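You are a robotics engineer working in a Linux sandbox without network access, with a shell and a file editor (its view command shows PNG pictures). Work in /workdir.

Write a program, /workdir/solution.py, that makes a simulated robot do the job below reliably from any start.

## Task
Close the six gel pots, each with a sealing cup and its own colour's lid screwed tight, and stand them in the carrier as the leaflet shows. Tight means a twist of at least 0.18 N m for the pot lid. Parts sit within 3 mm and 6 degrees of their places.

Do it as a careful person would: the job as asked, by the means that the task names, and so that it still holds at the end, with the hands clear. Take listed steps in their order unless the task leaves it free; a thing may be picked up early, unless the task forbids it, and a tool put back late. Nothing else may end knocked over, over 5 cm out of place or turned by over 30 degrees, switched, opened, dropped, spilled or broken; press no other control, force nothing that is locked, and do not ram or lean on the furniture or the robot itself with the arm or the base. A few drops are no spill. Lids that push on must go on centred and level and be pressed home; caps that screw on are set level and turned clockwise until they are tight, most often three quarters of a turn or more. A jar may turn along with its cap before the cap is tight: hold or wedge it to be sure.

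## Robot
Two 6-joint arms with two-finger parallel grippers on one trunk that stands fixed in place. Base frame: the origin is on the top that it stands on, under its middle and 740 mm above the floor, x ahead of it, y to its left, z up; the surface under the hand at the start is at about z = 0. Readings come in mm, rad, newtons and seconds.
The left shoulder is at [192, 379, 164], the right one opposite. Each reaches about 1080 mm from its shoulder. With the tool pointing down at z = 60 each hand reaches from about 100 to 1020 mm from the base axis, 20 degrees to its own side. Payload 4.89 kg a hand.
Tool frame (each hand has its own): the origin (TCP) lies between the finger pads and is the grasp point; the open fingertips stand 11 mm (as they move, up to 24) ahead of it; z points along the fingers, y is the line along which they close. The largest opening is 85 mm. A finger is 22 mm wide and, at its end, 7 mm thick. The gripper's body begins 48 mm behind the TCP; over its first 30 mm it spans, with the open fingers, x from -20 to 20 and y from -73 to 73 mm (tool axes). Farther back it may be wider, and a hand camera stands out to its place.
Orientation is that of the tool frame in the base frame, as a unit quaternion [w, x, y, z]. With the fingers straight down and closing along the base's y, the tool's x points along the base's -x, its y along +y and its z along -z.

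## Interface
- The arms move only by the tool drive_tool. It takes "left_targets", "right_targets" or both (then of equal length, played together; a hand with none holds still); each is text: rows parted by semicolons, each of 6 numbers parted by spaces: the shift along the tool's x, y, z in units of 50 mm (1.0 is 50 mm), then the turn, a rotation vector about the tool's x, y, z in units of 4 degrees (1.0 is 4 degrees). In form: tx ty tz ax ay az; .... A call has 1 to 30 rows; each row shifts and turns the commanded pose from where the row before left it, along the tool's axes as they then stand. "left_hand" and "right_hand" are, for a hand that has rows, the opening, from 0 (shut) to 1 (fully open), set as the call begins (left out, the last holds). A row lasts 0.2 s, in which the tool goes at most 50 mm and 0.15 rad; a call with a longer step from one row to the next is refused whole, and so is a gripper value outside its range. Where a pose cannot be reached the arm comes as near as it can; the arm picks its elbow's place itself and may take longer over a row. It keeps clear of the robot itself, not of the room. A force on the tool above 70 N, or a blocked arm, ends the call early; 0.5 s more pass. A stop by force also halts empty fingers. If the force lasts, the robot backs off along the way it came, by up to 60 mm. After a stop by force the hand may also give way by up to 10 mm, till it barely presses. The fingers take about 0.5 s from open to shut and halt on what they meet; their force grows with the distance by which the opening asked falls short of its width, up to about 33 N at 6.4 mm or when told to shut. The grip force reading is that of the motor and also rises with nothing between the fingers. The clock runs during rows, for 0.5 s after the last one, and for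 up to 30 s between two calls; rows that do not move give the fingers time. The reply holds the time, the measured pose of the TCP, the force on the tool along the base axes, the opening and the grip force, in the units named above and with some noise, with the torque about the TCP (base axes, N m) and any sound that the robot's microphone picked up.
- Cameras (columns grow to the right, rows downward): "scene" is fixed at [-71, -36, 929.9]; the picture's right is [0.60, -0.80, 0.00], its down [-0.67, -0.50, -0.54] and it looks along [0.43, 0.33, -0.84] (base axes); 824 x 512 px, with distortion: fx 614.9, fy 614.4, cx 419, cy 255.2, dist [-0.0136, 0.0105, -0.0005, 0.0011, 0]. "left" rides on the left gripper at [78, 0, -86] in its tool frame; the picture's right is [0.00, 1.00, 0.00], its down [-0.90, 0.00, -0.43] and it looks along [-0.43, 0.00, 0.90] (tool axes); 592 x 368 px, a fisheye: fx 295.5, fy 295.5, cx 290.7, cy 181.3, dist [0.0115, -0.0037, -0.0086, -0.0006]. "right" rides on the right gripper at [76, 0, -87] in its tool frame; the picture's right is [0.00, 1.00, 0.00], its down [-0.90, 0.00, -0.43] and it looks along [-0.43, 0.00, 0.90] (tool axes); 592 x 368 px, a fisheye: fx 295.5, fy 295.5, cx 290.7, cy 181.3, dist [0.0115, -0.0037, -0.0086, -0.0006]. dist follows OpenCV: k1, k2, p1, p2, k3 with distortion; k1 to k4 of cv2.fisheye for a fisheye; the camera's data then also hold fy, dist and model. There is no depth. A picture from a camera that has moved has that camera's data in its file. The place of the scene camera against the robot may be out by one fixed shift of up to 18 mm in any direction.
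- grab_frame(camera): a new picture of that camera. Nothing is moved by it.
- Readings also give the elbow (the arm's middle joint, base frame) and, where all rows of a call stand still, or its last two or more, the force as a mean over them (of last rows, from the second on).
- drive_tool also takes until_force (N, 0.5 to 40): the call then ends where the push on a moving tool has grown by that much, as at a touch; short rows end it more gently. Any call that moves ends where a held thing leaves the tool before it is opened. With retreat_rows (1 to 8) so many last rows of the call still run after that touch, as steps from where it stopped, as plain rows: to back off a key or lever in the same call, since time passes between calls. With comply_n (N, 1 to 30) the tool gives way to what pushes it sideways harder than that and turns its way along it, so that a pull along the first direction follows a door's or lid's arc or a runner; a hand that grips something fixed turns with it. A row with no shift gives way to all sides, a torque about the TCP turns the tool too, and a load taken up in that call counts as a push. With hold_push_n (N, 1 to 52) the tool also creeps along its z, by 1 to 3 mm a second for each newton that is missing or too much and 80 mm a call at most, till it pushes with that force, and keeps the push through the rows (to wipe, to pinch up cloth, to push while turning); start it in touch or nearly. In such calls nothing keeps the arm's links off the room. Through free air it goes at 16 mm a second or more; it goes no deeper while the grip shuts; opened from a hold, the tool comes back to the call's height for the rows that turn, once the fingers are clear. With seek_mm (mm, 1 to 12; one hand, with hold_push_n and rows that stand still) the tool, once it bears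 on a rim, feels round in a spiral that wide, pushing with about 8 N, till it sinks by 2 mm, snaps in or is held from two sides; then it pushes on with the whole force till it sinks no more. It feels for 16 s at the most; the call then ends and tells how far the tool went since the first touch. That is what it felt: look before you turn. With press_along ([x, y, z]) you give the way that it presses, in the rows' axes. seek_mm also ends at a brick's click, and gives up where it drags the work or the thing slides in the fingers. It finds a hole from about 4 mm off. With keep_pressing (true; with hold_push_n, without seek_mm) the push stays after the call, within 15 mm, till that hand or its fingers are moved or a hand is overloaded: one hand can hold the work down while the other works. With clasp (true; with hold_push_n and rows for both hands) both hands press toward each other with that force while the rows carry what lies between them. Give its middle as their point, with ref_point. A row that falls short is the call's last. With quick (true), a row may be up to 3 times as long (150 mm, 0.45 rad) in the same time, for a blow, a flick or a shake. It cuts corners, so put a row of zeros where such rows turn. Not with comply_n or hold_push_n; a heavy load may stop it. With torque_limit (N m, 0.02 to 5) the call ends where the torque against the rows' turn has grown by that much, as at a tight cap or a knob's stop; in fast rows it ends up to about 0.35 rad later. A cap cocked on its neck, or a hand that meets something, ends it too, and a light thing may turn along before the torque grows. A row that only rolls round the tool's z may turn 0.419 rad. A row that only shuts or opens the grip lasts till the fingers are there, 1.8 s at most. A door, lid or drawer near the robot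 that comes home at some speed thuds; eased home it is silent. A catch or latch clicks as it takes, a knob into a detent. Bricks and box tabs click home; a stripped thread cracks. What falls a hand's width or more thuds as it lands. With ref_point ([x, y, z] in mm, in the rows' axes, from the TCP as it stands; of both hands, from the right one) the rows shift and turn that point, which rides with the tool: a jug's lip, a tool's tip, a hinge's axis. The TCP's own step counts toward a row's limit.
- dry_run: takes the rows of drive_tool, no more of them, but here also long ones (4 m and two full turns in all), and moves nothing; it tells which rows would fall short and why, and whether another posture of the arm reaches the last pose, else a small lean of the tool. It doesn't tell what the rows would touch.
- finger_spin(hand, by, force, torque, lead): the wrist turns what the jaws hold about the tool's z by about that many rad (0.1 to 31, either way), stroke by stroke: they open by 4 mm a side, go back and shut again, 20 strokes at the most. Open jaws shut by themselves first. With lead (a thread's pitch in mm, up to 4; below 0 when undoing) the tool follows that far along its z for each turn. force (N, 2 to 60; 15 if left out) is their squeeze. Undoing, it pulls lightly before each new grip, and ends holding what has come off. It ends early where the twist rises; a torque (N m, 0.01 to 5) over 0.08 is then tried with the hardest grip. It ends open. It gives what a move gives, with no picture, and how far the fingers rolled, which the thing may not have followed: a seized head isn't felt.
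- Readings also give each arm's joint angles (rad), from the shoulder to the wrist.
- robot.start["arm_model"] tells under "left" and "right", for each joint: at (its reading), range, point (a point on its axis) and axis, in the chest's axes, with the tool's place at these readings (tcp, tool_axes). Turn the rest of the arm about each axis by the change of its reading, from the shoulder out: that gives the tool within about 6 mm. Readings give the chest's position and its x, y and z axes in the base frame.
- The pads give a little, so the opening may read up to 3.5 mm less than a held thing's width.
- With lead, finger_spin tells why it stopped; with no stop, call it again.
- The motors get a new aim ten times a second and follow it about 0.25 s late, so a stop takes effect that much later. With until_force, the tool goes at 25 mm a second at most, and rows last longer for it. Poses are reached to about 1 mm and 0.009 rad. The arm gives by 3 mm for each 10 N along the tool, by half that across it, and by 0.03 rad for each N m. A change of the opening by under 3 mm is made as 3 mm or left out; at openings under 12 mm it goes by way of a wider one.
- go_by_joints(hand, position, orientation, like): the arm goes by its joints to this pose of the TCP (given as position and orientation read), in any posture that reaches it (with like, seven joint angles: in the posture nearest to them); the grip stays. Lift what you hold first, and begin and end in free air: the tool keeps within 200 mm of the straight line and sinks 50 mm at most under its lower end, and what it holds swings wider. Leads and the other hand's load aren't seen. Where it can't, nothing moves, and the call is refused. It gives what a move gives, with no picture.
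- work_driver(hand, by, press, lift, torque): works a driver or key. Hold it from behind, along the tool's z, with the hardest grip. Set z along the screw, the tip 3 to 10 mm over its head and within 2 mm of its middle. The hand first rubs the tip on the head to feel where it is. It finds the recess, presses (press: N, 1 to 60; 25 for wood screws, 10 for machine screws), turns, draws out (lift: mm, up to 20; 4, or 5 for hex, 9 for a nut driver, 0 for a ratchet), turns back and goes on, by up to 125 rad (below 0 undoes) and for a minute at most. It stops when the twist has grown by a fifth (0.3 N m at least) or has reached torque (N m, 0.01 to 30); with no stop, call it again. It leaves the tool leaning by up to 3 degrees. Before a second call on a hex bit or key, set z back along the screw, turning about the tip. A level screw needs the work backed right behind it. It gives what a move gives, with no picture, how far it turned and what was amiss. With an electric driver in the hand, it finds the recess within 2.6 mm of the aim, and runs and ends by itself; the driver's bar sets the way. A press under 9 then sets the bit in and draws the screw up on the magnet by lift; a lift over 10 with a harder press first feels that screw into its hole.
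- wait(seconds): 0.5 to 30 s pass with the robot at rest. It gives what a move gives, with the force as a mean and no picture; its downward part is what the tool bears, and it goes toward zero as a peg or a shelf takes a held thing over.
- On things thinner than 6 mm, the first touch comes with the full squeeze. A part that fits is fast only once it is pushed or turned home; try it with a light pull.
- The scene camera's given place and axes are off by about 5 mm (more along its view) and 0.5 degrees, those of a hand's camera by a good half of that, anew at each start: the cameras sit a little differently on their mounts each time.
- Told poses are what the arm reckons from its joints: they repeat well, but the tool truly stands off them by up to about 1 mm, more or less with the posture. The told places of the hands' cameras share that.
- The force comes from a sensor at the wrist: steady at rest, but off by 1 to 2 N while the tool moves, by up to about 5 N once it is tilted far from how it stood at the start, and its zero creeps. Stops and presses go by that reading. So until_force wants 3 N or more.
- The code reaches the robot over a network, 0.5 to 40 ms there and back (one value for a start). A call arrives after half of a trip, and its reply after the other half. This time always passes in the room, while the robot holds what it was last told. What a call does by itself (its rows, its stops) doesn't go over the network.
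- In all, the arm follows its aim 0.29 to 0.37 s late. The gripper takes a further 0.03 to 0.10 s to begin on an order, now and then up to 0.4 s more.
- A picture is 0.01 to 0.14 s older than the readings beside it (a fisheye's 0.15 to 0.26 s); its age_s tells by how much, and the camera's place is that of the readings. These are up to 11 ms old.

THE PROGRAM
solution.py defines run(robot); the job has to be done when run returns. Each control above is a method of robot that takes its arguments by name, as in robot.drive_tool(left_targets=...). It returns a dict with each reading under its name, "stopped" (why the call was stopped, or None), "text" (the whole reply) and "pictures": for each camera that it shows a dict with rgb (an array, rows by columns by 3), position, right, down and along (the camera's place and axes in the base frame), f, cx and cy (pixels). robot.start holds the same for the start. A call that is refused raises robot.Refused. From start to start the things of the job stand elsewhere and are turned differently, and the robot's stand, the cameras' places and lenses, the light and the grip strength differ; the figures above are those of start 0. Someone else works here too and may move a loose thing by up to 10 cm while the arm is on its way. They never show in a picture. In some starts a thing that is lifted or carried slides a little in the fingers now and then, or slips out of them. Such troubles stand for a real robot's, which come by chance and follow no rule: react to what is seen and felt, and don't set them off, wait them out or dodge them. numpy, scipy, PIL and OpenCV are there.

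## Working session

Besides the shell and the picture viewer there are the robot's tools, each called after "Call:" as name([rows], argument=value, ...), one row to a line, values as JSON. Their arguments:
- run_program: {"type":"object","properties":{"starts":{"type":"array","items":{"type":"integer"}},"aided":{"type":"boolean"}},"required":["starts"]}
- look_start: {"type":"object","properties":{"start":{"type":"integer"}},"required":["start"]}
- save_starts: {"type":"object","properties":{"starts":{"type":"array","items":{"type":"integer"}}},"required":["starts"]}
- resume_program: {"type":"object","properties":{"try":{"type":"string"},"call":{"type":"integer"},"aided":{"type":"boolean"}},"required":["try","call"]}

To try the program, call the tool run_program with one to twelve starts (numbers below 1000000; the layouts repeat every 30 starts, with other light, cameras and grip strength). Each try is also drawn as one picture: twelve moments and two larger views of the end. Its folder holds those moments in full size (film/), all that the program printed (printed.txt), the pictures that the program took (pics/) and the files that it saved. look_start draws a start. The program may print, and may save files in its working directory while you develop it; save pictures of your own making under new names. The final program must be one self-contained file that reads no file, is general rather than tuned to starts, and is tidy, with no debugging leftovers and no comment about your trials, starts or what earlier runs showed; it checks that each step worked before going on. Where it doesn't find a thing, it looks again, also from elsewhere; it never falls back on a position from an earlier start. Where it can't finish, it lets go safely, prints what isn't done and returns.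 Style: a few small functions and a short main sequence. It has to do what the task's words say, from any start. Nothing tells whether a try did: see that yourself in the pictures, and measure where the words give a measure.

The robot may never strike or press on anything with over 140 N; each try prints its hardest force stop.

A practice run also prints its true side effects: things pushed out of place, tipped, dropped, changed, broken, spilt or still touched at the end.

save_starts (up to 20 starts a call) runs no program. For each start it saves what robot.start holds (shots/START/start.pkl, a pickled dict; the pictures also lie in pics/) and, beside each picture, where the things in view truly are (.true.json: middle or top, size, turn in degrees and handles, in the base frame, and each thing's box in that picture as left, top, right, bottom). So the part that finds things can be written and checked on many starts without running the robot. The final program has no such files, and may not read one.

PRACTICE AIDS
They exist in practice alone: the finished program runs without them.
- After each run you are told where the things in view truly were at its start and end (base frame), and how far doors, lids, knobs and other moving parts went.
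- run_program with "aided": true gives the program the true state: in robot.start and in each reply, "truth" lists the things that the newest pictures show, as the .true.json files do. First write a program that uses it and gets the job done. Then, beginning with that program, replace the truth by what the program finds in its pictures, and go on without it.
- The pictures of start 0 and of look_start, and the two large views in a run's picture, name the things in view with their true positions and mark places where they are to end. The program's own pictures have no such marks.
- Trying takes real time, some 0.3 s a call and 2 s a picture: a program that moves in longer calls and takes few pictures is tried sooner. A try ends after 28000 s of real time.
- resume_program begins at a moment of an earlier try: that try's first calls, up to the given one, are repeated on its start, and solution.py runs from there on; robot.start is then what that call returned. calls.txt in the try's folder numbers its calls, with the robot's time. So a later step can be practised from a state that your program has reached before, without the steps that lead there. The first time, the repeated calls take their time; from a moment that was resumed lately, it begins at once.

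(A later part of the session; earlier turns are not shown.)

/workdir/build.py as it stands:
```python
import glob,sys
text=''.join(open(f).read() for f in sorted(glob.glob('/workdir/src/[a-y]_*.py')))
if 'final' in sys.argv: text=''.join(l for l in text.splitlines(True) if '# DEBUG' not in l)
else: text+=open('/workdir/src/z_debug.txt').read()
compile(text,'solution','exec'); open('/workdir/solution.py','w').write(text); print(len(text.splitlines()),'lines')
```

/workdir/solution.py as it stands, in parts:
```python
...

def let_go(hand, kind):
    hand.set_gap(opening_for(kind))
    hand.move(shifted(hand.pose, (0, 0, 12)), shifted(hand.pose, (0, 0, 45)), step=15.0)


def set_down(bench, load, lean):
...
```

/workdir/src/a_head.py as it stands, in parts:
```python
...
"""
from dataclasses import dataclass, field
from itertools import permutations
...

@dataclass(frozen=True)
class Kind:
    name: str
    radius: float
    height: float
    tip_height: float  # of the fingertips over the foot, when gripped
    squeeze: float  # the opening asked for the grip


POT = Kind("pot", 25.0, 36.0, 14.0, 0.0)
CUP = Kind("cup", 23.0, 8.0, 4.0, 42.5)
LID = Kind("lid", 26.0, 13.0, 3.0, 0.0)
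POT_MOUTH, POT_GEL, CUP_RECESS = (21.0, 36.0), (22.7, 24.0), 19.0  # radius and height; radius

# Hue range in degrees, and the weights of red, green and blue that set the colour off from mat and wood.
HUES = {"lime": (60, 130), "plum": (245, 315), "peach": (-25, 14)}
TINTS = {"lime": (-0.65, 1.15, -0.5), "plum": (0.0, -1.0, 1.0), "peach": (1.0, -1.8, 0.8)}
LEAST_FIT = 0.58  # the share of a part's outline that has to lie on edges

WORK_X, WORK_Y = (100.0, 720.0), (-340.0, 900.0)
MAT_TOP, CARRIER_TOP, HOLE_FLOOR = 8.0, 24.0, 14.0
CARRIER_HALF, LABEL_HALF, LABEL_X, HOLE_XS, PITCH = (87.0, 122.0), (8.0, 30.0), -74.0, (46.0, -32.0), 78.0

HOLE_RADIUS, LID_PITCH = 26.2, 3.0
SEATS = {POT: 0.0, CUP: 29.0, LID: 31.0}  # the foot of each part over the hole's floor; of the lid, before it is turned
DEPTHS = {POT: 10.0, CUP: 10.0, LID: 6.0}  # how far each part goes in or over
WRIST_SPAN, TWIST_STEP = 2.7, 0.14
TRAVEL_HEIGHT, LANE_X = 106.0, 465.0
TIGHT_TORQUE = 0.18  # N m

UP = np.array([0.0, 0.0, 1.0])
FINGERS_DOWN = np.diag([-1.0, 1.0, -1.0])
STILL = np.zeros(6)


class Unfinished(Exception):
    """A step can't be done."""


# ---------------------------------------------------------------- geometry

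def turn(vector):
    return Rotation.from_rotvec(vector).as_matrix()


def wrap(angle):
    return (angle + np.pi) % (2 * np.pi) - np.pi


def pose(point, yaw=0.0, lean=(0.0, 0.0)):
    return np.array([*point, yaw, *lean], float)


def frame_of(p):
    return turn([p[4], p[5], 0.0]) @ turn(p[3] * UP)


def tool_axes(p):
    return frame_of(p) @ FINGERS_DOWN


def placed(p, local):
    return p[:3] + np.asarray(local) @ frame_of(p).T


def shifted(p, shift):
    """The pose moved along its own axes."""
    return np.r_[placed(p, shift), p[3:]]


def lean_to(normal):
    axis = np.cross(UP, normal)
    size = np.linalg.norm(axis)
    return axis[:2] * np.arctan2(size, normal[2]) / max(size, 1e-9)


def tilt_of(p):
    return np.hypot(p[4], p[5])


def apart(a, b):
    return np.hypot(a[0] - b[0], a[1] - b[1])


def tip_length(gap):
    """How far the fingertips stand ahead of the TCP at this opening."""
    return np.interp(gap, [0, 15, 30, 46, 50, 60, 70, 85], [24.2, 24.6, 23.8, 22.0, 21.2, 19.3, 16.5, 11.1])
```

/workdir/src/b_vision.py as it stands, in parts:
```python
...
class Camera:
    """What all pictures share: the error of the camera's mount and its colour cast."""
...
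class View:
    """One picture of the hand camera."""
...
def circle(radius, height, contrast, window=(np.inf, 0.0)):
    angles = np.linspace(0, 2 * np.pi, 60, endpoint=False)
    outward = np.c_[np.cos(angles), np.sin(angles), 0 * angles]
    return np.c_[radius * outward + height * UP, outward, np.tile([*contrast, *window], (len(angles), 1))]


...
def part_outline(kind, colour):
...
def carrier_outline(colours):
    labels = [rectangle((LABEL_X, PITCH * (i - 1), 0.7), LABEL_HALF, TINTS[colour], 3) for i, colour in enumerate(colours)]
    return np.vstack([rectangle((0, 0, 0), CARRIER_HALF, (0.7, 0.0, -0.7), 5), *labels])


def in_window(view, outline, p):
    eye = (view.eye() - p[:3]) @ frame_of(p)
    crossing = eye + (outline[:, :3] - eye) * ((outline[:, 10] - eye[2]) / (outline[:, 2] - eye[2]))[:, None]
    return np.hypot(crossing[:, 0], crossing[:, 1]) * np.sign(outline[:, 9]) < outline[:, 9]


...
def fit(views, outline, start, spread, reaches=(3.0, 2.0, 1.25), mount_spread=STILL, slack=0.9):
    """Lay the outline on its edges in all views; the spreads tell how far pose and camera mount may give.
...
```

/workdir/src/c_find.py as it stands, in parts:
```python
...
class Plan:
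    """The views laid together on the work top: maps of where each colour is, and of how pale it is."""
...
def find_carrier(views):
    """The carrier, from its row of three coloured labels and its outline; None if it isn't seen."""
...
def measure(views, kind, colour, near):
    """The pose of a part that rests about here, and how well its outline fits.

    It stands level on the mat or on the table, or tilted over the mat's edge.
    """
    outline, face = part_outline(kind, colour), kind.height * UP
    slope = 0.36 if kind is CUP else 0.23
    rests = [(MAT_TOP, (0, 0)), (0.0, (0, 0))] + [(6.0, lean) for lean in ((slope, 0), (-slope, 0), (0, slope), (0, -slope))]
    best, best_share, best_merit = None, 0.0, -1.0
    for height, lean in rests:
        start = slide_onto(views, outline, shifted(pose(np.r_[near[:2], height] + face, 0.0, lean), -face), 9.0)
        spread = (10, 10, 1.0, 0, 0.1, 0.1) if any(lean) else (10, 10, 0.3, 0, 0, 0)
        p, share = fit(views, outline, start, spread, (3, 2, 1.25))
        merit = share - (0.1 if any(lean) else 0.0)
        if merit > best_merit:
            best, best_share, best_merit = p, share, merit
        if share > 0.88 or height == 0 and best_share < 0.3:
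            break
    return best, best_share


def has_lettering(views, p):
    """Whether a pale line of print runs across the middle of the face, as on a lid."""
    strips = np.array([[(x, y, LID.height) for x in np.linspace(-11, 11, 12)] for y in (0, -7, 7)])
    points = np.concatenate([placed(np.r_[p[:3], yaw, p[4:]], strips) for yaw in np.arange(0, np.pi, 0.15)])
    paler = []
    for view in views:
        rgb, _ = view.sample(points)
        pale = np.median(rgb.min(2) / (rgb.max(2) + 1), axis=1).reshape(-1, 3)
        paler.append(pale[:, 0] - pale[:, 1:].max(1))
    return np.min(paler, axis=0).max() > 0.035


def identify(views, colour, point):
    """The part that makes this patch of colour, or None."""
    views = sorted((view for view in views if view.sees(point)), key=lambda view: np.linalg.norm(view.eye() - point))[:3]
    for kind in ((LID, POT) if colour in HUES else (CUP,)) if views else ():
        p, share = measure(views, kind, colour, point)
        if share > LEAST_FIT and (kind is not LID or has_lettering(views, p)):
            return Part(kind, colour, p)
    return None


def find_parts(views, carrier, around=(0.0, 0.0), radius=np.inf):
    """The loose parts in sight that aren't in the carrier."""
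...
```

```bash
cd /workdir && cp -r src src_v1 && python - <<'E'
s=open('src/a_head.py').read()
a=s.index('@dataclass(frozen=True)'); b=s.index('# ---------------------------------------------------------------- geometry')
s=s[:a]+'''@dataclass(frozen=True)
class Kind:
    name: str
    radius: float
    height: float
    seat: float  # of its foot over the floor of the carrier's hole, when it is home
    tip_height: float  # of the fingertips over its foot, when gripped
    squeeze: float  # the opening asked for the grip


POT = Kind("pot", radius=25.0, height=36.0, seat=0.0, tip_height=14.0, squeeze=0.0)
CUP = Kind("cup", radius=23.0, height=8.0, seat=29.0, tip_height=4.0, squeeze=42.5)
LID = Kind("lid", radius=26.0, height=13.0, seat=27.5, tip_height=3.0, squeeze=0.0)
STACK = (POT, CUP, LID)  # in the leaflet's order

# Circles of the pot, as radius and height.
POT_MOUTH, POT_RIM, POT_GEL = (21.0, 36.0), (22.8, 36.0), (22.7, 24.0)
CUP_RECESS, HOLE_RADIUS, LID_PITCH = 19.0, 26.2, 3.0
MAT_TOP, CARRIER_TOP, HOLE_FLOOR = 8.0, 24.0, 14.0
CARRIER_HALF, LABEL_HALF, LABEL_X, HOLE_XS, PITCH = (87.0, 122.0), (8.0, 30.0), -74.0, (46.0, -32.0), 78.0

# Hue ranges in degrees, and the weights of red, green and blue that set a colour off from what lies around it.
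HUES = {"lime": (60, 130), "plum": (245, 315), "peach": (-25, 14)}
TINTS = {"lime": (-0.65, 1.15, -0.5), "plum": (0.0, -1.0, 1.0), "peach": (1.0, -1.8, 0.8)}
WOOD = np.array([0.7, 0.0, -0.7])

WORK_X, WORK_Y = (100.0, 720.0), (-340.0, 900.0)
TRAVEL_HEIGHT, LANE_X = 106.0, 465.0
LEVEL = 0.06  # the greatest tilt that counts as none
CAUGHT = 5.5  # a part that stops this far above its seat rests on the rim
WRIST_SPAN, TWIST_STEP = 2.7, 0.14
PATIENCE = 20  # setbacks in a row

UP = np.array([0.0, 0.0, 1.0])
FINGERS_DOWN = np.diag([-1.0, 1.0, -1.0])
STILL = np.zeros(6)


class Setback(Exception):
    """A step didn't work this time."""


class Unfinished(Exception):
    """A step can't be done."""


'''+s[b:]
s=s.replace('''def lean_to(normal):''','''def raised(p, height):
    return np.r_[p[:3] + height * UP, p[3:]]


def lean_to(normal):''')
open('src/a_head.py','w').write(s)

s=open('src/b_vision.py').read()
s=s.replace("CARRIER_HALF, (0.7, 0.0, -0.7), 5)","CARRIER_HALF, WOOD, 5)")
s=s.replace('''def in_window(''','''def top_outline(stage, colour):
    """What shows at a hole that holds so many parts of the stack, seen from the robot's side; its origin is the hole's floor."""
    if stage == 0:
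        return circle(HOLE_RADIUS, CARRIER_TOP - HOLE_FLOOR - 2, (-0.5, -0.4, -0.1))
    kind = STACK[stage - 1]
    if kind is POT:
        rim = circle(*POT_RIM, -WOOD)
        return rim[rim[:, 0] > -2]
    outline = part_outline(kind, colour)
    outline[:, [2, 10]] += kind.seat
    return outline


def in_window(''')
open('src/b_vision.py','w').write(s)

s=open('src/c_find.py').read()
s=s.replace("""    return np.min(paler, axis=0).max() > 0.035""","""    return np.median(paler, axis=0).max() > 0.035""")
s=s.replace("""        if share > LEAST_FIT and (kind is not LID or has_lettering(views, p)):
""","""        if (share > 0.8 and has_lettering(views, p)) if kind is LID else share > 0.58:
""")
s=s.replace("""            break
    return best, best_share
""","""            break
    if tilt_of(best) < LEVEL:
        best = pose((*placed(best, face)[:2], MAT_TOP * (best[2] > MAT_TOP / 2)))
    return best, best_share
""")
open('src/c_find.py','w').write(s)
E
cat > src/d_hand.py <<'E'
# ---------------------------------------------------------------- motion

@dataclass
class Load:
    """A part in the fingers."""
    part: Part
    offset: np.ndarray  # of its foot from the TCP, in the hand's upright axes
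    lean: np.ndarray  # of the tool, at which the part is level


class Hand:
    """One arm with its gripper and camera, its load and its latest readings."""

    def __init__(self, robot, side):
        self.robot, self.side, self.camera, self.load = robot, side, Camera(), None
        self.base = np.array(robot.start["arm_model"][side]["point"][0][:2], float) + robot.start["chest position"][:2]
        self.read(robot.start)

    def read(self, reply):
        def reading(name):
            return np.array(reply[f"{self.side}_{name}"], float)

        self.stopped = reply.get("stopped") or ""
        self.gap, self.force, self.joints = float(reading("finger_gap")), reading("ft_force"), reading("joint angles")
        axes = Rotation.from_quat(np.roll(reading("orientation"), -1)).as_matrix()
        lean = lean_to(-axes[:, 2])
        upright = turn([*lean, 0.0]).T @ axes @ FINGERS_DOWN
        wound = self.joints[-1] - self.joints[0]
        self.pose = pose(reading("position"), wound + wrap(np.arctan2(upright[1, 0], upright[0, 0]) - wound), lean)
        self.reply = reply  # DEBUG
        self.truth = reply.get("truth") or []  # DEBUG
        sounds(reply)  # DEBUG

    def holds(self, kind):
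        return max(2 * kind.radius - 4, kind.squeeze + 1) < self.gap < 2 * kind.radius + 3

    def polar(self, point):
        """Distance and bearing of a point from the arm's base."""
        x, y = point[:2] - self.base
        return np.hypot(x, y), np.arctan2(y, x)

    def at_polar(self, distance, bearing):
        return self.base + distance * np.array([np.cos(bearing), np.sin(bearing)])

    def inward(self):
        return (self.base - self.pose[:2]) / apart(self.base, self.pose)

    def between(self, a, b, shares):
        """Poses from a to b, on a way that bends round the arm's base."""
        return [np.r_[self.at_polar(*np.multiply(self.polar(a), 1 - share) + np.multiply(self.polar(b), share)),
                      (a + share * (b - a))[2:]] for share in shares]

    def rows(self, stops, step, swing=0.14):
        """Steps in the tool's own axes that lead through these poses."""
        rows, last = [], self.pose
        for stop in stops:
            length = 8 * np.linalg.norm(np.diff(self.between(last, stop, np.linspace(0, 1, 9)), axis=0)[:, :3], axis=1).max()
            angle = abs(stop[3] - last[3]) + np.linalg.norm(stop[4:] - last[4:])
            way = self.between(last, stop, np.linspace(0, 1, 2 + int(max(length / step, angle / swing))))
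            for a, b in zip(way, way[1:]):
                back = tool_axes(a).T
                rows.append(np.r_[back @ (b[:3] - a[:3]), Rotation.from_matrix(back @ tool_axes(b)).as_rotvec()])
            last = stop
        return rows

    def targets(self, rows):
        units = np.repeat([50.0, np.radians(4)], 3)
        return {f"{self.side}_targets": "; ".join(" ".join(f"{value:.5f}" for value in row / units) for row in rows)}

    def drive(self, rows, gap=None, **options):
        if gap is not None:
            options[f"{self.side}_hand"] = gap / 85
        for first in range(0, len(rows), 30):
            self.read(self.robot.drive_tool(**self.targets(rows[first:first + 30]), **options))
            if self.stopped and not options and (self.load or "left the tool" not in self.stopped): log("  !stop", self.stopped[:110], self.pose[:3], self.gap)  # DEBUG
            if self.stopped:
                break

    def move(self, *stops, gap=None, step=40.0):
        self.drive(self.rows(stops, step) + [STILL], gap)
        if self.load and not self.holds(self.load.part.kind):
            raise Setback(f"the {self.load.part} slipped out of the fingers")
        if self.stopped and np.linalg.norm(self.pose[:3] - stops[-1][:3]) > 5:
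            raise Setback(f"the arm {self.stopped}")

    def feel(self, goal, force=4.0, step=2.0):
        """Move slowly to the goal, or as far as a touch."""
        self.drive(self.rows([goal], step), until_force=force)

    def nudge(self, shift):
        """Shift the commanded pose, which under load isn't the measured one."""
        self.drive([np.r_[shift @ tool_axes(self.pose), 0, 0, 0], STILL, STILL])

    def press(self, force):
        """Bear down with this force. The arm bends outward under it; that is made up for, so that the carrier stays put."""
        rest = self.force
        for _ in range(10):
            felt = self.force - rest
            if felt[2] > force - 2 or self.stopped and felt[2] > 3:
                break
            down = np.clip((force - felt[2]) / 3.3, 1.0, 3.5)
            self.nudge(np.r_[0.15 * felt[:2] + 0.17 * down * self.inward(), -down])

    def set_gap(self, gap):
        self.drive([STILL], gap)

    def back_off(self):
        self.move(shifted(self.pose, (0, 0, 12)), shifted(self.pose, (0, 0, 45)), step=15.0)

    def travel(self, goal, gap=None):
        """Go to the goal over the tops of the parts, keeping to the robot's side of the leaflet."""
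        stops = [raised(p, max(TRAVEL_HEIGHT - p[2], 0)) for p in (self.pose, goal)]
        if apart(*stops) > 130:
            stops[1:1] = [np.r_[LANE_X, stop[1:]] for stop in stops if stop[0] > LANE_X]
        self.move(*stops, goal, gap=gap)

    def reaches(self, *stops):
        return "fall short" not in self.robot.dry_run(**self.targets(self.rows(stops, 110.0, 0.6)))["text"]

    def look_from(self, p, gap=None):
        self.travel(p, gap)
        reply = self.robot.grab_frame(camera=self.side)
        self.truth = reply.get("truth") or []  # DEBUG
        return View(self.camera, reply["pictures"][self.side], self.pose, self.gap)


E
python - <<'E'
s=open('/workdir/src/d_hand.py').read()
s=s.replace('''    def press(self, force):
        """Bear down with this force. The arm bends outward under it; that is made up for, so that the carrier stays put."""
        rest = self.force
''','''    def press(self, force, rest):
        """Bear down till the reading is this much over rest, making up for the arm's bending outward under the load."""
''')
open('/workdir/src/d_hand.py','w').write(s)
E
cat > src/e_pick.py <<'E'
# ---------------------------------------------------------------- finding and taking parts

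@dataclass
class Bench:
    """The working hand and what is known of the things on the work top."""
    hand: Hand
    carrier: Carrier = None
    calibrated: bool = False
    parts: list = field(default_factory=list)
    failed_grips: list = field(default_factory=list)
    setbacks: int = 0

    def elsewhere(self, distance):
        """A shift for the viewpoints, so that each new try sees things differently."""
        angle = 2.4 * self.setbacks
        return distance * min(self.setbacks / 2, 1) * np.array([0.5 * np.cos(angle), np.sin(angle)])


def look_around(bench):
    """Pictures of the whole work top."""
    places = [(430, 640), (300, 640), (430, 330), (310, 220), (430, -20), (290, -20)]
    if bench.hand.pose[1] < 300:
        places.reverse()
    bench.hand.travel(raised(bench.hand.pose, max(200 - bench.hand.pose[2], 0)))
    return [bench.hand.look_from(pose((*place + bench.elsewhere(70), 280.0))) for place in places]


def locate_carrier(bench):
    views = look_around(bench)
    camera, grey = bench.hand.camera, Plan(views, MAT_TOP).grey()
    camera.gains = camera.gains * grey.mean() / grey
    carrier = find_carrier(views)
    if carrier is None:
        raise Setback("the carrier isn't to be seen")
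    bench.carrier = carrier
    return views


def calibrate(bench):
    """Find the error of the camera's mount from views of the carrier with the wrist turned both ways, then the parts."""
    hand = bench.hand
    hand.camera.mount = np.zeros(6)
    around, carrier = locate_carrier(bench), bench.carrier
    views = [hand.look_from(pose((*carrier.pose[:2] + (dx, dy), z), np.radians(yaw))) for dx, dy, z, yaw in
             ((30, 0, 150, 0), (5, -30, 150, -90), (5, 0, 90, -90), (-5, 0, 90, 0), (5, 0, 90, 90), (5, 30, 150, 90))]
    carrier.pose, share = fit(views, carrier_outline(carrier.colours), carrier.pose, (20, 20, 0, 0.2, 0, 0),
                              (8, 5, 3, 2, 1.25), mount_spread=(4, 4, 6, 0.01, 0.01, 0.01))
    log("calib", carrier.pose[:4], share, hand.camera.mount[:3], hand.camera.mount[3:] * 100)  # DEBUG
    if share < 0.7:
        raise Setback("the views of the carrier don't agree")
    bench.parts, bench.calibrated = find_parts(around, carrier), True
    log("survey", [sum(part.kind is kind for part in bench.parts) for kind in STACK])  # DEBUG


def needs_lean(hand, point):
    return hand.polar(point)[0] < 265


def leaning_out(point, bearing, angle):
    """A pose whose wrist leans away from the arm's base: so the arm reaches what lies close to it."""
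    return pose(point, bearing, angle * np.array([-np.sin(bearing), np.cos(bearing)]))


def viewpoints(bench, point):
    """Two poses from which the camera sees this place at a slant, from either side."""
    hand = bench.hand
    distance, bearing = hand.polar(point)
    if needs_lean(hand, point):
        centre = shifted(leaning_out((*point[:2], 30.0), bearing, 0.45), (0, 0, 120))
    else:
        centre = pose((*hand.at_polar(max(distance - 45, 275), bearing), 150.0))
        centre[0] = min(centre[0], LANE_X + 50)
    across = np.array([-np.sin(bearing), np.cos(bearing)])
    return [np.r_[centre[:2] + (side + bench.elsewhere(25)[1]) * across, centre[2:]] for side in (45, -45)]


def inspect(bench, guess):
    """Look closely where a part was last seen; returns it as it is now, and the views."""
    views = [bench.hand.look_from(p, gap=85) for p in viewpoints(bench, guess.pose)]
    found = find_parts(views, bench.carrier, guess.pose, 115)
    bench.parts = found + [part for part in bench.parts if part is not guess and all(apart(part.pose, new.pose) > 35 for new in found)]
    for part in found:
        if str(part) == str(guess) and apart(part.pose, guess.pose) < 25:
            return part, views
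    raise Setback(f"the {guess} isn't where it was")


def room_at(bench, points, ignore=None):
    """How far these points are from the nearest other thing, seen from above."""
    gaps = [np.linalg.norm(points[..., :2] - part.pose[:2], axis=-1) - part.kind.radius for part in bench.parts if part is not ignore]
    return np.min([bench.carrier.distance(points), *gaps], axis=0)


def opening_for(kind):
    return 2 * kind.radius + 11


def grip_pose(part, attitude):
    """Where the TCP holds this part, with the tool turned and leaning like the given pose."""
    kind, slant = part.kind, tilt_of(attitude)
    floor = MAT_TOP if part.pose[2] > MAT_TOP / 4 else 0.0
    bite = min(kind.height - kind.tip_height, 8.0)
    contact = placed(part.pose, (0, 0, kind.tip_height + bite))
    sideways = 5.0 if slant > LEVEL else 0.0
    bite = min(bite, (contact[2] - floor - 1.5 - (11 - sideways) * np.sin(slant)) / np.cos(slant))
    return shifted(np.r_[contact, attitude[3:]], (-sideways, 0, tip_length(2 * kind.radius) - bite))


def failed_grips_at(bench, part):
    return [attitude for attitude in bench.failed_grips if apart(attitude, part.pose) < 30]


def plan_grip(bench, part):
    """The turn and lean of the tool that leave the fingers the most room and haven't failed before."""
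    hand, half = bench.hand, opening_for(part.kind) / 2 + 8
    corners = np.array([(x, y, 0) for x in (-11, 0, 11) for y in (-half, half)])

    def cost(attitude):
        room = room_at(bench, placed(attitude, corners), part).min()
        slope = abs(frame_of(attitude)[:2, 1] @ frame_of(part.pose)[:2, 2])
        likeness = sum(max(0.7 - abs(attitude[3] - failed[3]), 0) for failed in failed_grips_at(bench, part))
        return max(12 - room, 0) + 35 * slope + 2 * abs(attitude[3]) + 20 * tilt_of(attitude) + 10 * likeness

    distance, bearing = hand.polar(part.pose)
    attitudes = [pose(part.pose[:3], yaw) for yaw in np.radians(np.arange(-90, 91, 7.5)) if distance > 245]
    if distance < 290:
        attitudes += [leaning_out(part.pose[:3], bearing + swerve, angle)
                      for swerve in np.radians(np.arange(-30, 31, 15)) for angle in np.radians([14, 25, 34])]
    for attitude in sorted(attitudes, key=cost):
        grip = grip_pose(part, attitude)
        if hand.reaches(shifted(grip, (0, 0, 55)), shifted(grip, (0, 0, 25)), grip):
            return attitude
    bench.failed_grips.append(part.pose)
    raise Setback(f"the {part} is out of reach")


def grasp(bench, part, views, attitude):
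    """Check the part once more from just above, then take it and lift it."""
    hand, kind = bench.hand, part.kind
    last = hand.look_from(shifted(grip_pose(part, attitude), (0, 0, 50)), gap=opening_for(kind))
    measured, _ = measure([*views, last], kind, part.colour, part.pose)
    _, share = fit([last], part_outline(kind, part.colour), measured, (0.7, 0.7, 0.5, 0, 0, 0), (2, 1.25), slack=1.8)
    log("grasp", part, measured[:3], np.degrees(measured[4:]), "att", np.degrees(attitude[3:]), share, truth(hand, measured))  # DEBUG
    if share > 0.5:
        part.pose = measured
        grip = grip_pose(part, attitude)
        hand.feel(shifted(grip, (0, 0, 8)), 5.0, 4.0)
        if not hand.stopped:
            hand.feel(grip, 5.0)
        if hand.pose[2] < grip[2] + 1.5:
            hand.set_gap(kind.squeeze)
        if not hand.holds(kind): log("  missed", hand.pose[:3] - grip[:3], hand.gap, hand.stopped[:70])  # DEBUG
    if not hand.holds(kind):
        bench.failed_grips.append(attitude)
        let_go(hand, kind)
        raise Setback(f"the fingers missed the {part}")
    bench.parts = [other for other in bench.parts if other is not part]
    offset = (part.pose[:3] - hand.pose[:3]) @ frame_of(hand.pose) * (1, 0, 1)
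    hand.load = Load(part, offset, np.clip(attitude[4:] - part.pose[4:], -0.55, 0.55))
    hand.back_off()


def let_go(hand, kind):
    hand.load = None
    hand.set_gap(opening_for(kind))
    hand.back_off()


def free_hand(bench):
    """Stand the load on a free stretch of mat beside the carrier; if it has slipped out, note where to look for it."""
    hand, load = bench.hand, bench.hand.load
    if load is None:
        return
    if hand.holds(load.part.kind):
        spots = placed(bench.carrier.pose, [(x, side * y, 0) for x in range(-30, 91, 15) for y in range(180, 301, 15) for side in (1, -1)])
        spots = spots[[not needs_lean(hand, spot - (15, 0, 0)) for spot in spots]]
        merit = np.minimum(room_at(bench, spots), 55) - 0.01 * np.linalg.norm(spots - hand.pose[:3], axis=1)
        goal = shifted(pose((*spots[merit.argmax()][:2], MAT_TOP), np.clip(hand.pose[3], -1.6, 1.6), load.lean), -load.offset)
        hand.travel(raised(goal, 45))
        hand.feel(raised(goal, -10), 4.0, 2.5)
        log("  set down", load.part, hand.pose[:3] - goal[:3], hand.gap)  # DEBUG
    load.part.pose = pose((*placed(hand.pose, load.offset)[:2], MAT_TOP))
    bench.parts.append(load.part)
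    let_go(hand, load.part.kind)


def pick(bench, kind, colours):
    """Take a loose part of this kind and one of these colours, so that it sits level in the fingers."""
    def choice():
        return [part for part in bench.parts if part.kind is kind and part.colour in colours]

    def awkwardness(part):
        aslant = tilt_of(part.pose) > LEVEL or needs_lean(bench.hand, part.pose)
        return len(failed_grips_at(bench, part)) // 2, aslant, apart(part.pose, bench.carrier.pose)

    if not choice():
        bench.hand.set_gap(85)
        bench.parts = find_parts(look_around(bench), bench.carrier)
        log("survey", [sum(part.kind is kind for part in bench.parts) for kind in STACK])  # DEBUG
    if not choice():
        raise Setback(f"no {' or '.join(sorted(colours))} {kind.name} is to be seen")
    part, views = inspect(bench, min(choice(), key=awkwardness))
    attitude = plan_grip(bench, part)
    grasp(bench, part, views, attitude)
    if max(tilt_of(part.pose), tilt_of(attitude)) > LEVEL:
        raise Setback(f"the {part} has to be stood level and taken afresh")


E
cat > src/f_job.py <<'E'
# ---------------------------------------------------------------- putting together

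@dataclass
class Place:
    """A hole of the carrier and how many parts of the stack are home in it."""
    row: int
    colour: str
    stage: int = 0

    def __str__(self):
        return f"{self.colour} place of the {('far', 'near')[self.row]} row"


def sight(bench, place, stage):
    """Check that the place holds so many parts of the stack. Returns the view and the middle of the topmost, on the hole's floor."""
    hand, carrier = bench.hand, bench.carrier
    view = hand.look_from(pose((*carrier.hole(place.row, place.colour)[:2] + (42, 0), TRAVEL_HEIGHT)))
    moved, share = fit([view], carrier_outline(carrier.colours), carrier.pose, (2, 2, 0, 0.015, 0, 0), (4, 2, 1.25), slack=1.5)
    if share < 0.45:
        locate_carrier(bench)
        raise Setback("the carrier has moved")
    carrier.pose = moved
    hole = carrier.hole(place.row, place.colour)
    for seen in (3, 2, 0, 1):  # an empty hole's far wall looks like a pot's rim, so it is tried first
        middle, top_share = fit([view], top_outline(seen, place.colour), pose(hole), (1.5, 1.5, 0, 0, 0, 0), slack=1.5)
        if top_share > 0.72 and apart(middle, hole) < 3.5:
            log("  seen", seen, place.colour, place.row, middle[:2], "-hole", middle[:2] - hole[:2], share, top_share, truth(hand, middle))  # DEBUG
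            record("seen", hand, view, place, seen)  # DEBUG
            place.stage = min(place.stage, seen)
            if seen == stage:
                return view, middle[:3]
            break
    record("odd", hand, view, place, stage)  # DEBUG
    raise Setback(f"the {place} doesn't look as it should")


def check_grip(hand, view):
    """Measure where the load sits in the fingers, as it may have slid."""
    load, kind = hand.load, hand.load.part.kind
    expected = shifted(hand.pose, load.offset)
    spread = (1.5, 1.5, 0.0 if kind is POT else 1.0, 0, 0, 0)
    found, share = fit([view], part_outline(kind, load.part.colour), expected, spread, slack=1.5)
    log("  in hand", found[:3] - expected[:3], share, "true", truth(hand, expected), expected[:3] + kind.height / 2 * UP, hand.gap)  # DEBUG
    if share < 0.35 or np.linalg.norm(found - expected) > 3.5:
        raise Setback(f"the {load.part} has slid in the fingers")
    load.offset = (found[:3] - hand.pose[:3]) @ frame_of(hand.pose)


def lower_onto(hand, middle):
    """Lower the load onto its seat, feeling for the way in if it bears on the rim."""
    part = hand.load.part
    home = shifted(pose(middle + part.kind.seat * UP), -hand.load.offset)
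    for height in (25, 18, 14):
        hand.move(raised(home, height), step=20.0)
    hand.feel(raised(home, -4), 4.0, 1.5)
    log("  lowered", hand.pose[:3] - home[:3], hand.force, hand.stopped[27:50])  # DEBUG
    if hand.pose[2] > home[2] + CAUGHT:
        hand.drive([STILL] * 3, hold_push_n=9, seek_mm=4)
        log("  sought", hand.pose[:3] - home[:3], hand.force, hand.stopped[27:50])  # DEBUG
    if hand.pose[2] > home[2] + CAUGHT:
        raise Setback(f"the {part} rests on the rim")


def press_cup(hand, middle):
    """Push the cup home with the fingertips on its flange; a cocked one is taken back."""
    load, held_at = hand.load, hand.pose
    gap = CUP_RECESS + CUP.radius - 7
    home = pose(middle + (CUP.seat + CUP.height + tip_length(gap)) * UP)
    let_go(hand, CUP, 16)
    hand.move(raised(home, 10), gap=gap)
    rest = hand.force
    hand.feel(raised(home, -3), 3.0, 1.5)
    log("  cup touch", hand.pose[:3] - home[:3], hand.gap)  # DEBUG
    for force in (20, 33, 42, 50) if hand.pose[2] < home[2] + 6.5 else ():
        hand.press(force, rest)
        log("    pressed", force, hand.force - rest, hand.pose[:3] - home[:3], hand.gap)  # DEBUG
        if force > 30 and hand.pose[2] < home[2] + 0.6:
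            break
    is_home = hand.pose[2] < home[2] + 1.5
    load_height = (hand.force - rest)[2] / 3
    hand.nudge(np.r_[-0.17 * load_height * hand.inward(), load_height + 15])
    if not is_home:
        hand.move(raised(held_at, 10), gap=opening_for(CUP))
        hand.feel(held_at)
        hand.set_gap(CUP.squeeze)
        hand.load = load
        raise Setback("the cup sits cocked")


def twist(hand, grip, angle, push, torque, wedge=0.0):
    """Take the lid afresh, bear down and turn it clockwise. True if the twist rose to this torque, in N m."""
    hand.set_gap(opening_for(LID))
    start = pose(grip, min(hand.pose[3] + angle, WRIST_SPAN - hand.joints[0]))
    hand.move(raised(start, 3))
    hand.move(start)
    hand.set_gap(LID.squeeze)
    hand.drive([STILL, STILL])
    if not hand.holds(LID):
        raise Setback("the lid isn't on its pot")
    hand.press(push, hand.force)
    if wedge:
        hand.nudge(np.r_[wedge * hand.inward(), 0.0])
    before, felt = hand.pose, hand.force  # DEBUG
    row = np.array([0, 0, LID_PITCH * TWIST_STEP / (2 * np.pi), 0, 0, TWIST_STEP])
    hand.drive([row] * int(angle / TWIST_STEP), torque_limit=torque)
    log("    twist", torque, felt, "by", round(np.degrees(before[3] - hand.pose[3])), "at", hand.pose[:3] - grip, hand.force, hand.stopped[27:50], truth(hand, grip, True))  # DEBUG
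    return "torque grew" in hand.stopped


def screw_lid(hand, middle):
    """Screw the lid well past tight; bearing down keeps the pot from turning along. One that binds early is taken back."""
    load, hand.load = hand.load, None
    grip = middle + (LID.seat + 1.5 + tip_length(2 * LID.radius)) * UP
    if twist(hand, grip, 4.2, 9, 0.12):
        hand.move(pose(grip + UP, WRIST_SPAN + 0.25 - hand.joints[0]))
        hand.load = load
        raise Setback(f"the {load.part} binds")
    for _ in range(3):
        if twist(hand, grip, 4.2, 24, 0.2):
            break
    if not any(twist(hand, grip, 0.9, *effort) for effort in ((26, 0.27), (28, 0.27, 2.5), (28, 0.23, 3.5))):
        raise Unfinished(f"the {load.part} doesn't get tight")
    let_go(hand, LID)


def add_part(bench, stage, places):
    """Fetch the next part of the stack for one of these places, put it home and see that it is."""
    hand, kind = bench.hand, STACK[stage]
    pick(bench, kind, {"white"} if kind is CUP else {place.colour for place in places})
    place = next(place for place in places if hand.load.part.colour in ("white", place.colour))
    view, middle = sight(bench, place, stage)
    check_grip(hand, view)
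    lower_onto(hand, middle)
    if kind is POT:
        let_go(hand, POT)
    elif kind is CUP:
        press_cup(hand, middle)
    else:
        screw_lid(hand, middle)
    place.stage += 1
    sight(bench, place, place.stage)


def assemble(bench, places):
    """All pots, then all cups, then all lids. After a setback the hand is freed and the step is tried afresh."""
    for _ in range(10 * PATIENCE):
        stage = min(place.stage for place in places)
        if stage == len(STACK):
            return
        try:
            free_hand(bench)
            if not bench.calibrated:
                calibrate(bench)
            add_part(bench, stage, [place for place in places if place.stage == stage])
            bench.setbacks = 0
        except Setback as setback:
            log("SETBACK", setback, bench.hand.pose[:3], bench.hand.gap)  # DEBUG
            bench.setbacks += 1
            if bench.setbacks == PATIENCE:
                raise Unfinished(setback) from None


def withdraw(bench):
    """Put down whatever is held and lift the hand clear."""
    hand = bench.hand
    for _ in range(3):
        with suppress(Setback, hand.robot.Refused):
            free_hand(bench)
            hand.set_gap(min(hand.gap + 11, 85))
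            return hand.travel(pose((400.0, 300.0, 220.0)))


def run(robot):
    bench = Bench(Hand(robot, "left"))
    places = [Place(row, colour) for colour in HUES for row in (0, 1)]
    try:
        Hand(robot, "right").move(pose((380.0, -440.0, 330.0)), pose((200.0, -780.0, 380.0), -1.2))
        assemble(bench, places)
    except (Setback, Unfinished, robot.Refused) as trouble:
        print("Stopped:", trouble)
    finally:  # DEBUG
        dump()  # DEBUG
    withdraw(bench)
    for place in places:
        if place.stage < len(STACK):
            print(f"Not done: the {place} lacks its", ", ".join(kind.name for kind in STACK[place.stage:]))
E
python - <<'E'
s=open('/workdir/src/a_head.py').read()
s=s.replace("from dataclasses import","from contextlib import suppress\nfrom dataclasses import")
open('/workdir/src/a_head.py','w').write(s)
s=open('/workdir/src/d_hand.py').read()
s=s.replace('''    def back_off(self):
        self.move(shifted(self.pose, (0, 0, 12)), shifted(self.pose, (0, 0, 45)), step=15.0)
''','''    def back_off(self, distance=45.0):
        self.move(shifted(self.pose, (0, 0, 12)), shifted(self.pose, (0, 0, distance)), step=15.0)
''')
open('/workdir/src/d_hand.py','w').write(s)
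s=open('/workdir/src/e_pick.py').read()
s=s.replace('''def let_go(hand, kind):
    hand.load = None
    hand.set_gap(opening_for(kind))
    hand.back_off()
''','''def let_go(hand, kind, distance=45.0):
    hand.load = None
    hand.set_gap(opening_for(kind))
    hand.back_off(distance)
''')
open('/workdir/src/e_pick.py','w').write(s)
E
cat > src/z_debug.txt <<'E'


import pickle, re
np.set_printoptions(precision=1, suppress=True, linewidth=200)
RECORDS = []
def log(*a):
    with open("log.txt", "a") as f: print(re.sub(r"(?<=\S) +", " ", " ".join(str(round(float(x), 2) if isinstance(x, (float, np.floating)) else x) for x in a)), file=f)
def sounds(reply):
    m = re.search(r"(?i)[^\n]*(sound|heard|microphone)[^\n]*", reply.get("text") or "")
    if m: log("  SOUND", m.group(0)[:150])
def truth(hand, p, yaw=False):
    return " ".join("%s%s%s" % (t["name"][-3:], np.array(t["centre"]), ("y%d" % t["yaw"] if yaw else "") + ("t%d" % t["tilt"] if t["tilt"] else "")) for t in hand.truth if "centre" in t and apart(t["centre"], p) < 25)
def record(tag, hand, view, place, seen):
    load = hand.load
    RECORDS.append(dict(tag=tag, pic=view.picture, pose=hand.pose.copy(), gap=hand.gap, mount=hand.camera.mount.copy(), gains=hand.camera.gains.copy(), kind=load and load.part.kind.name, colour=place.colour, row=place.row, seen=seen, offset=load and load.offset.copy(), truth=hand.truth))
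def dump(): pickle.dump(RECORDS, open("held.pkl", "wb"))
E
python build.py && python -m pyflakes solution.py 2>/dev/null; grep -n "LEAST_FIT\|SEATS\|DEPTHS" solution.py; sed -n 1,8p runs/020_start10/pics/000_left.json | cut -c1-50
```

```text
950 lines
{"position": [73.5, 793.8, 426.6], "right": [0.000
```

```bash
cd /workdir && python build.py && wc -l solution.py && cat src/a_head.py src/d_hand.py
```

```text
950 lines
950 solution.py
"""Stand six gel pots in their carrier, press a sealing cup into each and screw its lid tight.

The left arm does the work, guided by its hand camera. Lengths are in mm and angles in rad.
A pose is (x, y, z, yaw, lean about x, lean about y) in the base frame; a part's pose is that of its foot.
"""
from contextlib import suppress
from dataclasses import dataclass, field
from itertools import permutations

import cv2
import numpy as np
from scipy.ndimage import gaussian_filter1d, maximum_filter
from scipy.optimize import least_squares
from scipy.spatial.transform import Rotation


@dataclass(frozen=True)
class Kind:
    name: str
    radius: float
    height: float
    seat: float  # of its foot over the floor of the carrier's hole, when it is home
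    tip_height: float  # of the fingertips over its foot, when gripped
    squeeze: float  # the opening asked for the grip


POT = Kind("pot", radius=25.0, height=36.0, seat=0.0, tip_height=14.0, squeeze=0.0)
CUP = Kind("cup", radius=23.0, height=8.0, seat=29.0, tip_height=4.0, squeeze=42.5)
LID = Kind("lid", radius=26.0, height=13.0, seat=27.5, tip_height=3.0, squeeze=0.0)
STACK = (POT, CUP, LID)  # in the leaflet's order

# Circles of the pot, as radius and height.
POT_MOUTH, POT_RIM, POT_GEL = (21.0, 36.0), (22.8, 36.0), (22.7, 24.0)
CUP_RECESS, HOLE_RADIUS, LID_PITCH = 19.0, 26.2, 3.0
MAT_TOP, CARRIER_TOP, HOLE_FLOOR = 8.0, 24.0, 14.0
CARRIER_HALF, LABEL_HALF, LABEL_X, HOLE_XS, PITCH = (87.0, 122.0), (8.0, 30.0), -74.0, (46.0, -32.0), 78.0

# Hue ranges in degrees, and the weights of red, green and blue that set a colour off from what lies around it.
HUES = {"lime": (60, 130), "plum": (245, 315), "peach": (-25, 14)}
TINTS = {"lime": (-0.65, 1.15, -0.5), "plum": (0.0, -1.0, 1.0), "peach": (1.0, -1.8, 0.8)}
WOOD = np.array([0.7, 0.0, -0.7])

WORK_X, WORK_Y = (100.0, 720.0), (-340.0, 900.0)
TRAVEL_HEIGHT, LANE_X = 106.0, 465.0
LEVEL = 0.06  # the greatest tilt that counts as none
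CAUGHT = 5.5  # a part that stops this far above its seat rests on the rim
WRIST_SPAN, TWIST_STEP = 2.7, 0.14
PATIENCE = 20  # setbacks in a row

UP = np.array([0.0, 0.0, 1.0])
FINGERS_DOWN = np.diag([-1.0, 1.0, -1.0])
STILL = np.zeros(6)


class Setback(Exception):
    """A step didn't work this time."""


class Unfinished(Exception):
    """A step can't be done."""


# ---------------------------------------------------------------- geometry

def turn(vector):
    return Rotation.from_rotvec(vector).as_matrix()


def wrap(angle):
    return (angle + np.pi) % (2 * np.pi) - np.pi


def pose(point, yaw=0.0, lean=(0.0, 0.0)):
    return np.array([*point, yaw, *lean], float)


def frame_of(p):
    return turn([p[4], p[5], 0.0]) @ turn(p[3] * UP)


def tool_axes(p):
    return frame_of(p) @ FINGERS_DOWN


def placed(p, local):
    return p[:3] + np.asarray(local) @ frame_of(p).T


def shifted(p, shift):
    """The pose moved along its own axes."""
    return np.r_[placed(p, shift), p[3:]]


def raised(p, height):
    return np.r_[p[:3] + height * UP, p[3:]]


def lean_to(normal):
    axis = np.cross(UP, normal)
    size = np.linalg.norm(axis)
    return axis[:2] * np.arctan2(size, normal[2]) / max(size, 1e-9)


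def tilt_of(p):
    return np.hypot(p[4], p[5])


def apart(a, b):
    return np.hypot(a[0] - b[0], a[1] - b[1])


def tip_length(gap):
    """How far the fingertips stand ahead of the TCP at this opening."""
    return np.interp(gap, [0, 15, 30, 46, 50, 60, 70, 85], [24.2, 24.6, 23.8, 22.0, 21.2, 19.3, 16.5, 11.1])


# ---------------------------------------------------------------- motion

@dataclass
class Load:
    """A part in the fingers."""
    part: Part
    offset: np.ndarray  # of its foot from the TCP, in the hand's upright axes
    lean: np.ndarray  # of the tool, at which the part is level


class Hand:
    """One arm with its gripper and camera, its load and its latest readings."""

    def __init__(self, robot, side):
        self.robot, self.side, self.camera, self.load = robot, side, Camera(), None
        self.base = np.array(robot.start["arm_model"][side]["point"][0][:2], float) + robot.start["chest position"][:2]
        self.read(robot.start)

    def read(self, reply):
        def reading(name):
            return np.array(reply[f"{self.side}_{name}"], float)

        self.stopped = reply.get("stopped") or ""
        self.gap, self.force, self.joints = float(reading("finger_gap")), reading("ft_force"), reading("joint angles")
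        axes = Rotation.from_quat(np.roll(reading("orientation"), -1)).as_matrix()
        lean = lean_to(-axes[:, 2])
        upright = turn([*lean, 0.0]).T @ axes @ FINGERS_DOWN
        wound = self.joints[-1] - self.joints[0]
        self.pose = pose(reading("position"), wound + wrap(np.arctan2(upright[1, 0], upright[0, 0]) - wound), lean)
        self.reply = reply  # DEBUG
        self.truth = reply.get("truth") or []  # DEBUG
        sounds(reply)  # DEBUG

    def holds(self, kind):
        return max(2 * kind.radius - 4, kind.squeeze + 1) < self.gap < 2 * kind.radius + 3

    def polar(self, point):
        """Distance and bearing of a point from the arm's base."""
        x, y = point[:2] - self.base
        return np.hypot(x, y), np.arctan2(y, x)

    def at_polar(self, distance, bearing):
        return self.base + distance * np.array([np.cos(bearing), np.sin(bearing)])

    def inward(self):
        return (self.base - self.pose[:2]) / apart(self.base, self.pose)

    def between(self, a, b, shares):
        """Poses from a to b, on a way that bends round the arm's base."""
        return [np.r_[self.at_polar(*np.multiply(self.polar(a), 1 - share) + np.multiply(self.polar(b), share)),
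                      (a + share * (b - a))[2:]] for share in shares]

    def rows(self, stops, step, swing=0.14):
        """Steps in the tool's own axes that lead through these poses."""
        rows, last = [], self.pose
        for stop in stops:
            length = 8 * np.linalg.norm(np.diff(self.between(last, stop, np.linspace(0, 1, 9)), axis=0)[:, :3], axis=1).max()
            angle = abs(stop[3] - last[3]) + np.linalg.norm(stop[4:] - last[4:])
            way = self.between(last, stop, np.linspace(0, 1, 2 + int(max(length / step, angle / swing))))
            for a, b in zip(way, way[1:]):
                back = tool_axes(a).T
                rows.append(np.r_[back @ (b[:3] - a[:3]), Rotation.from_matrix(back @ tool_axes(b)).as_rotvec()])
            last = stop
        return rows

    def targets(self, rows):
        units = np.repeat([50.0, np.radians(4)], 3)
        return {f"{self.side}_targets": "; ".join(" ".join(f"{value:.5f}" for value in row / units) for row in rows)}

    def drive(self, rows, gap=None, **options):
        if gap is not None:
            options[f"{self.side}_hand"] = gap / 85
        for first in range(0, len(rows), 30):
            self.read(self.robot.drive_tool(**self.targets(rows[first:first + 30]), **options))
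            if self.stopped and not options and (self.load or "left the tool" not in self.stopped): log("  !stop", self.stopped[:110], self.pose[:3], self.gap)  # DEBUG
            if self.stopped:
                break

    def move(self, *stops, gap=None, step=40.0):
        self.drive(self.rows(stops, step) + [STILL], gap)
        if self.load and not self.holds(self.load.part.kind):
            raise Setback(f"the {self.load.part} slipped out of the fingers")
        if self.stopped and np.linalg.norm(self.pose[:3] - stops[-1][:3]) > 5:
            raise Setback(f"the arm {self.stopped}")

    def feel(self, goal, force=4.0, step=2.0):
        """Move slowly to the goal, or as far as a touch."""
        self.drive(self.rows([goal], step), until_force=force)

    def nudge(self, shift):
        """Shift the commanded pose, which under load isn't the measured one."""
        self.drive([np.r_[shift @ tool_axes(self.pose), 0, 0, 0], STILL, STILL])

    def press(self, force, rest):
        """Bear down till the reading is this much over rest, making up for the arm's bending outward under the load."""
        for _ in range(10):
            felt = self.force - rest
            if felt[2] > force - 2 or self.stopped and felt[2] > 3:
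                break
            down = np.clip((force - felt[2]) / 3.3, 1.0, 3.5)
            self.nudge(np.r_[0.15 * felt[:2] + 0.17 * down * self.inward(), -down])

    def set_gap(self, gap):
        self.drive([STILL], gap)

    def back_off(self, distance=45.0):
        self.move(shifted(self.pose, (0, 0, 12)), shifted(self.pose, (0, 0, distance)), step=15.0)

    def travel(self, goal, gap=None):
        """Go to the goal over the tops of the parts, keeping to the robot's side of the leaflet."""
        stops = [raised(p, max(TRAVEL_HEIGHT - p[2], 0)) for p in (self.pose, goal)]
        if apart(*stops) > 130:
            stops[1:1] = [np.r_[LANE_X, stop[1:]] for stop in stops if stop[0] > LANE_X]
        self.move(*stops, goal, gap=gap)

    def reaches(self, *stops):
        return "fall short" not in self.robot.dry_run(**self.targets(self.rows(stops, 110.0, 0.6)))["text"]

    def look_from(self, p, gap=None):
        self.travel(p, gap)
        reply = self.robot.grab_frame(camera=self.side)
        self.truth = reply.get("truth") or []  # DEBUG
        return View(self.camera, reply["pictures"][self.side], self.pose, self.gap)
```

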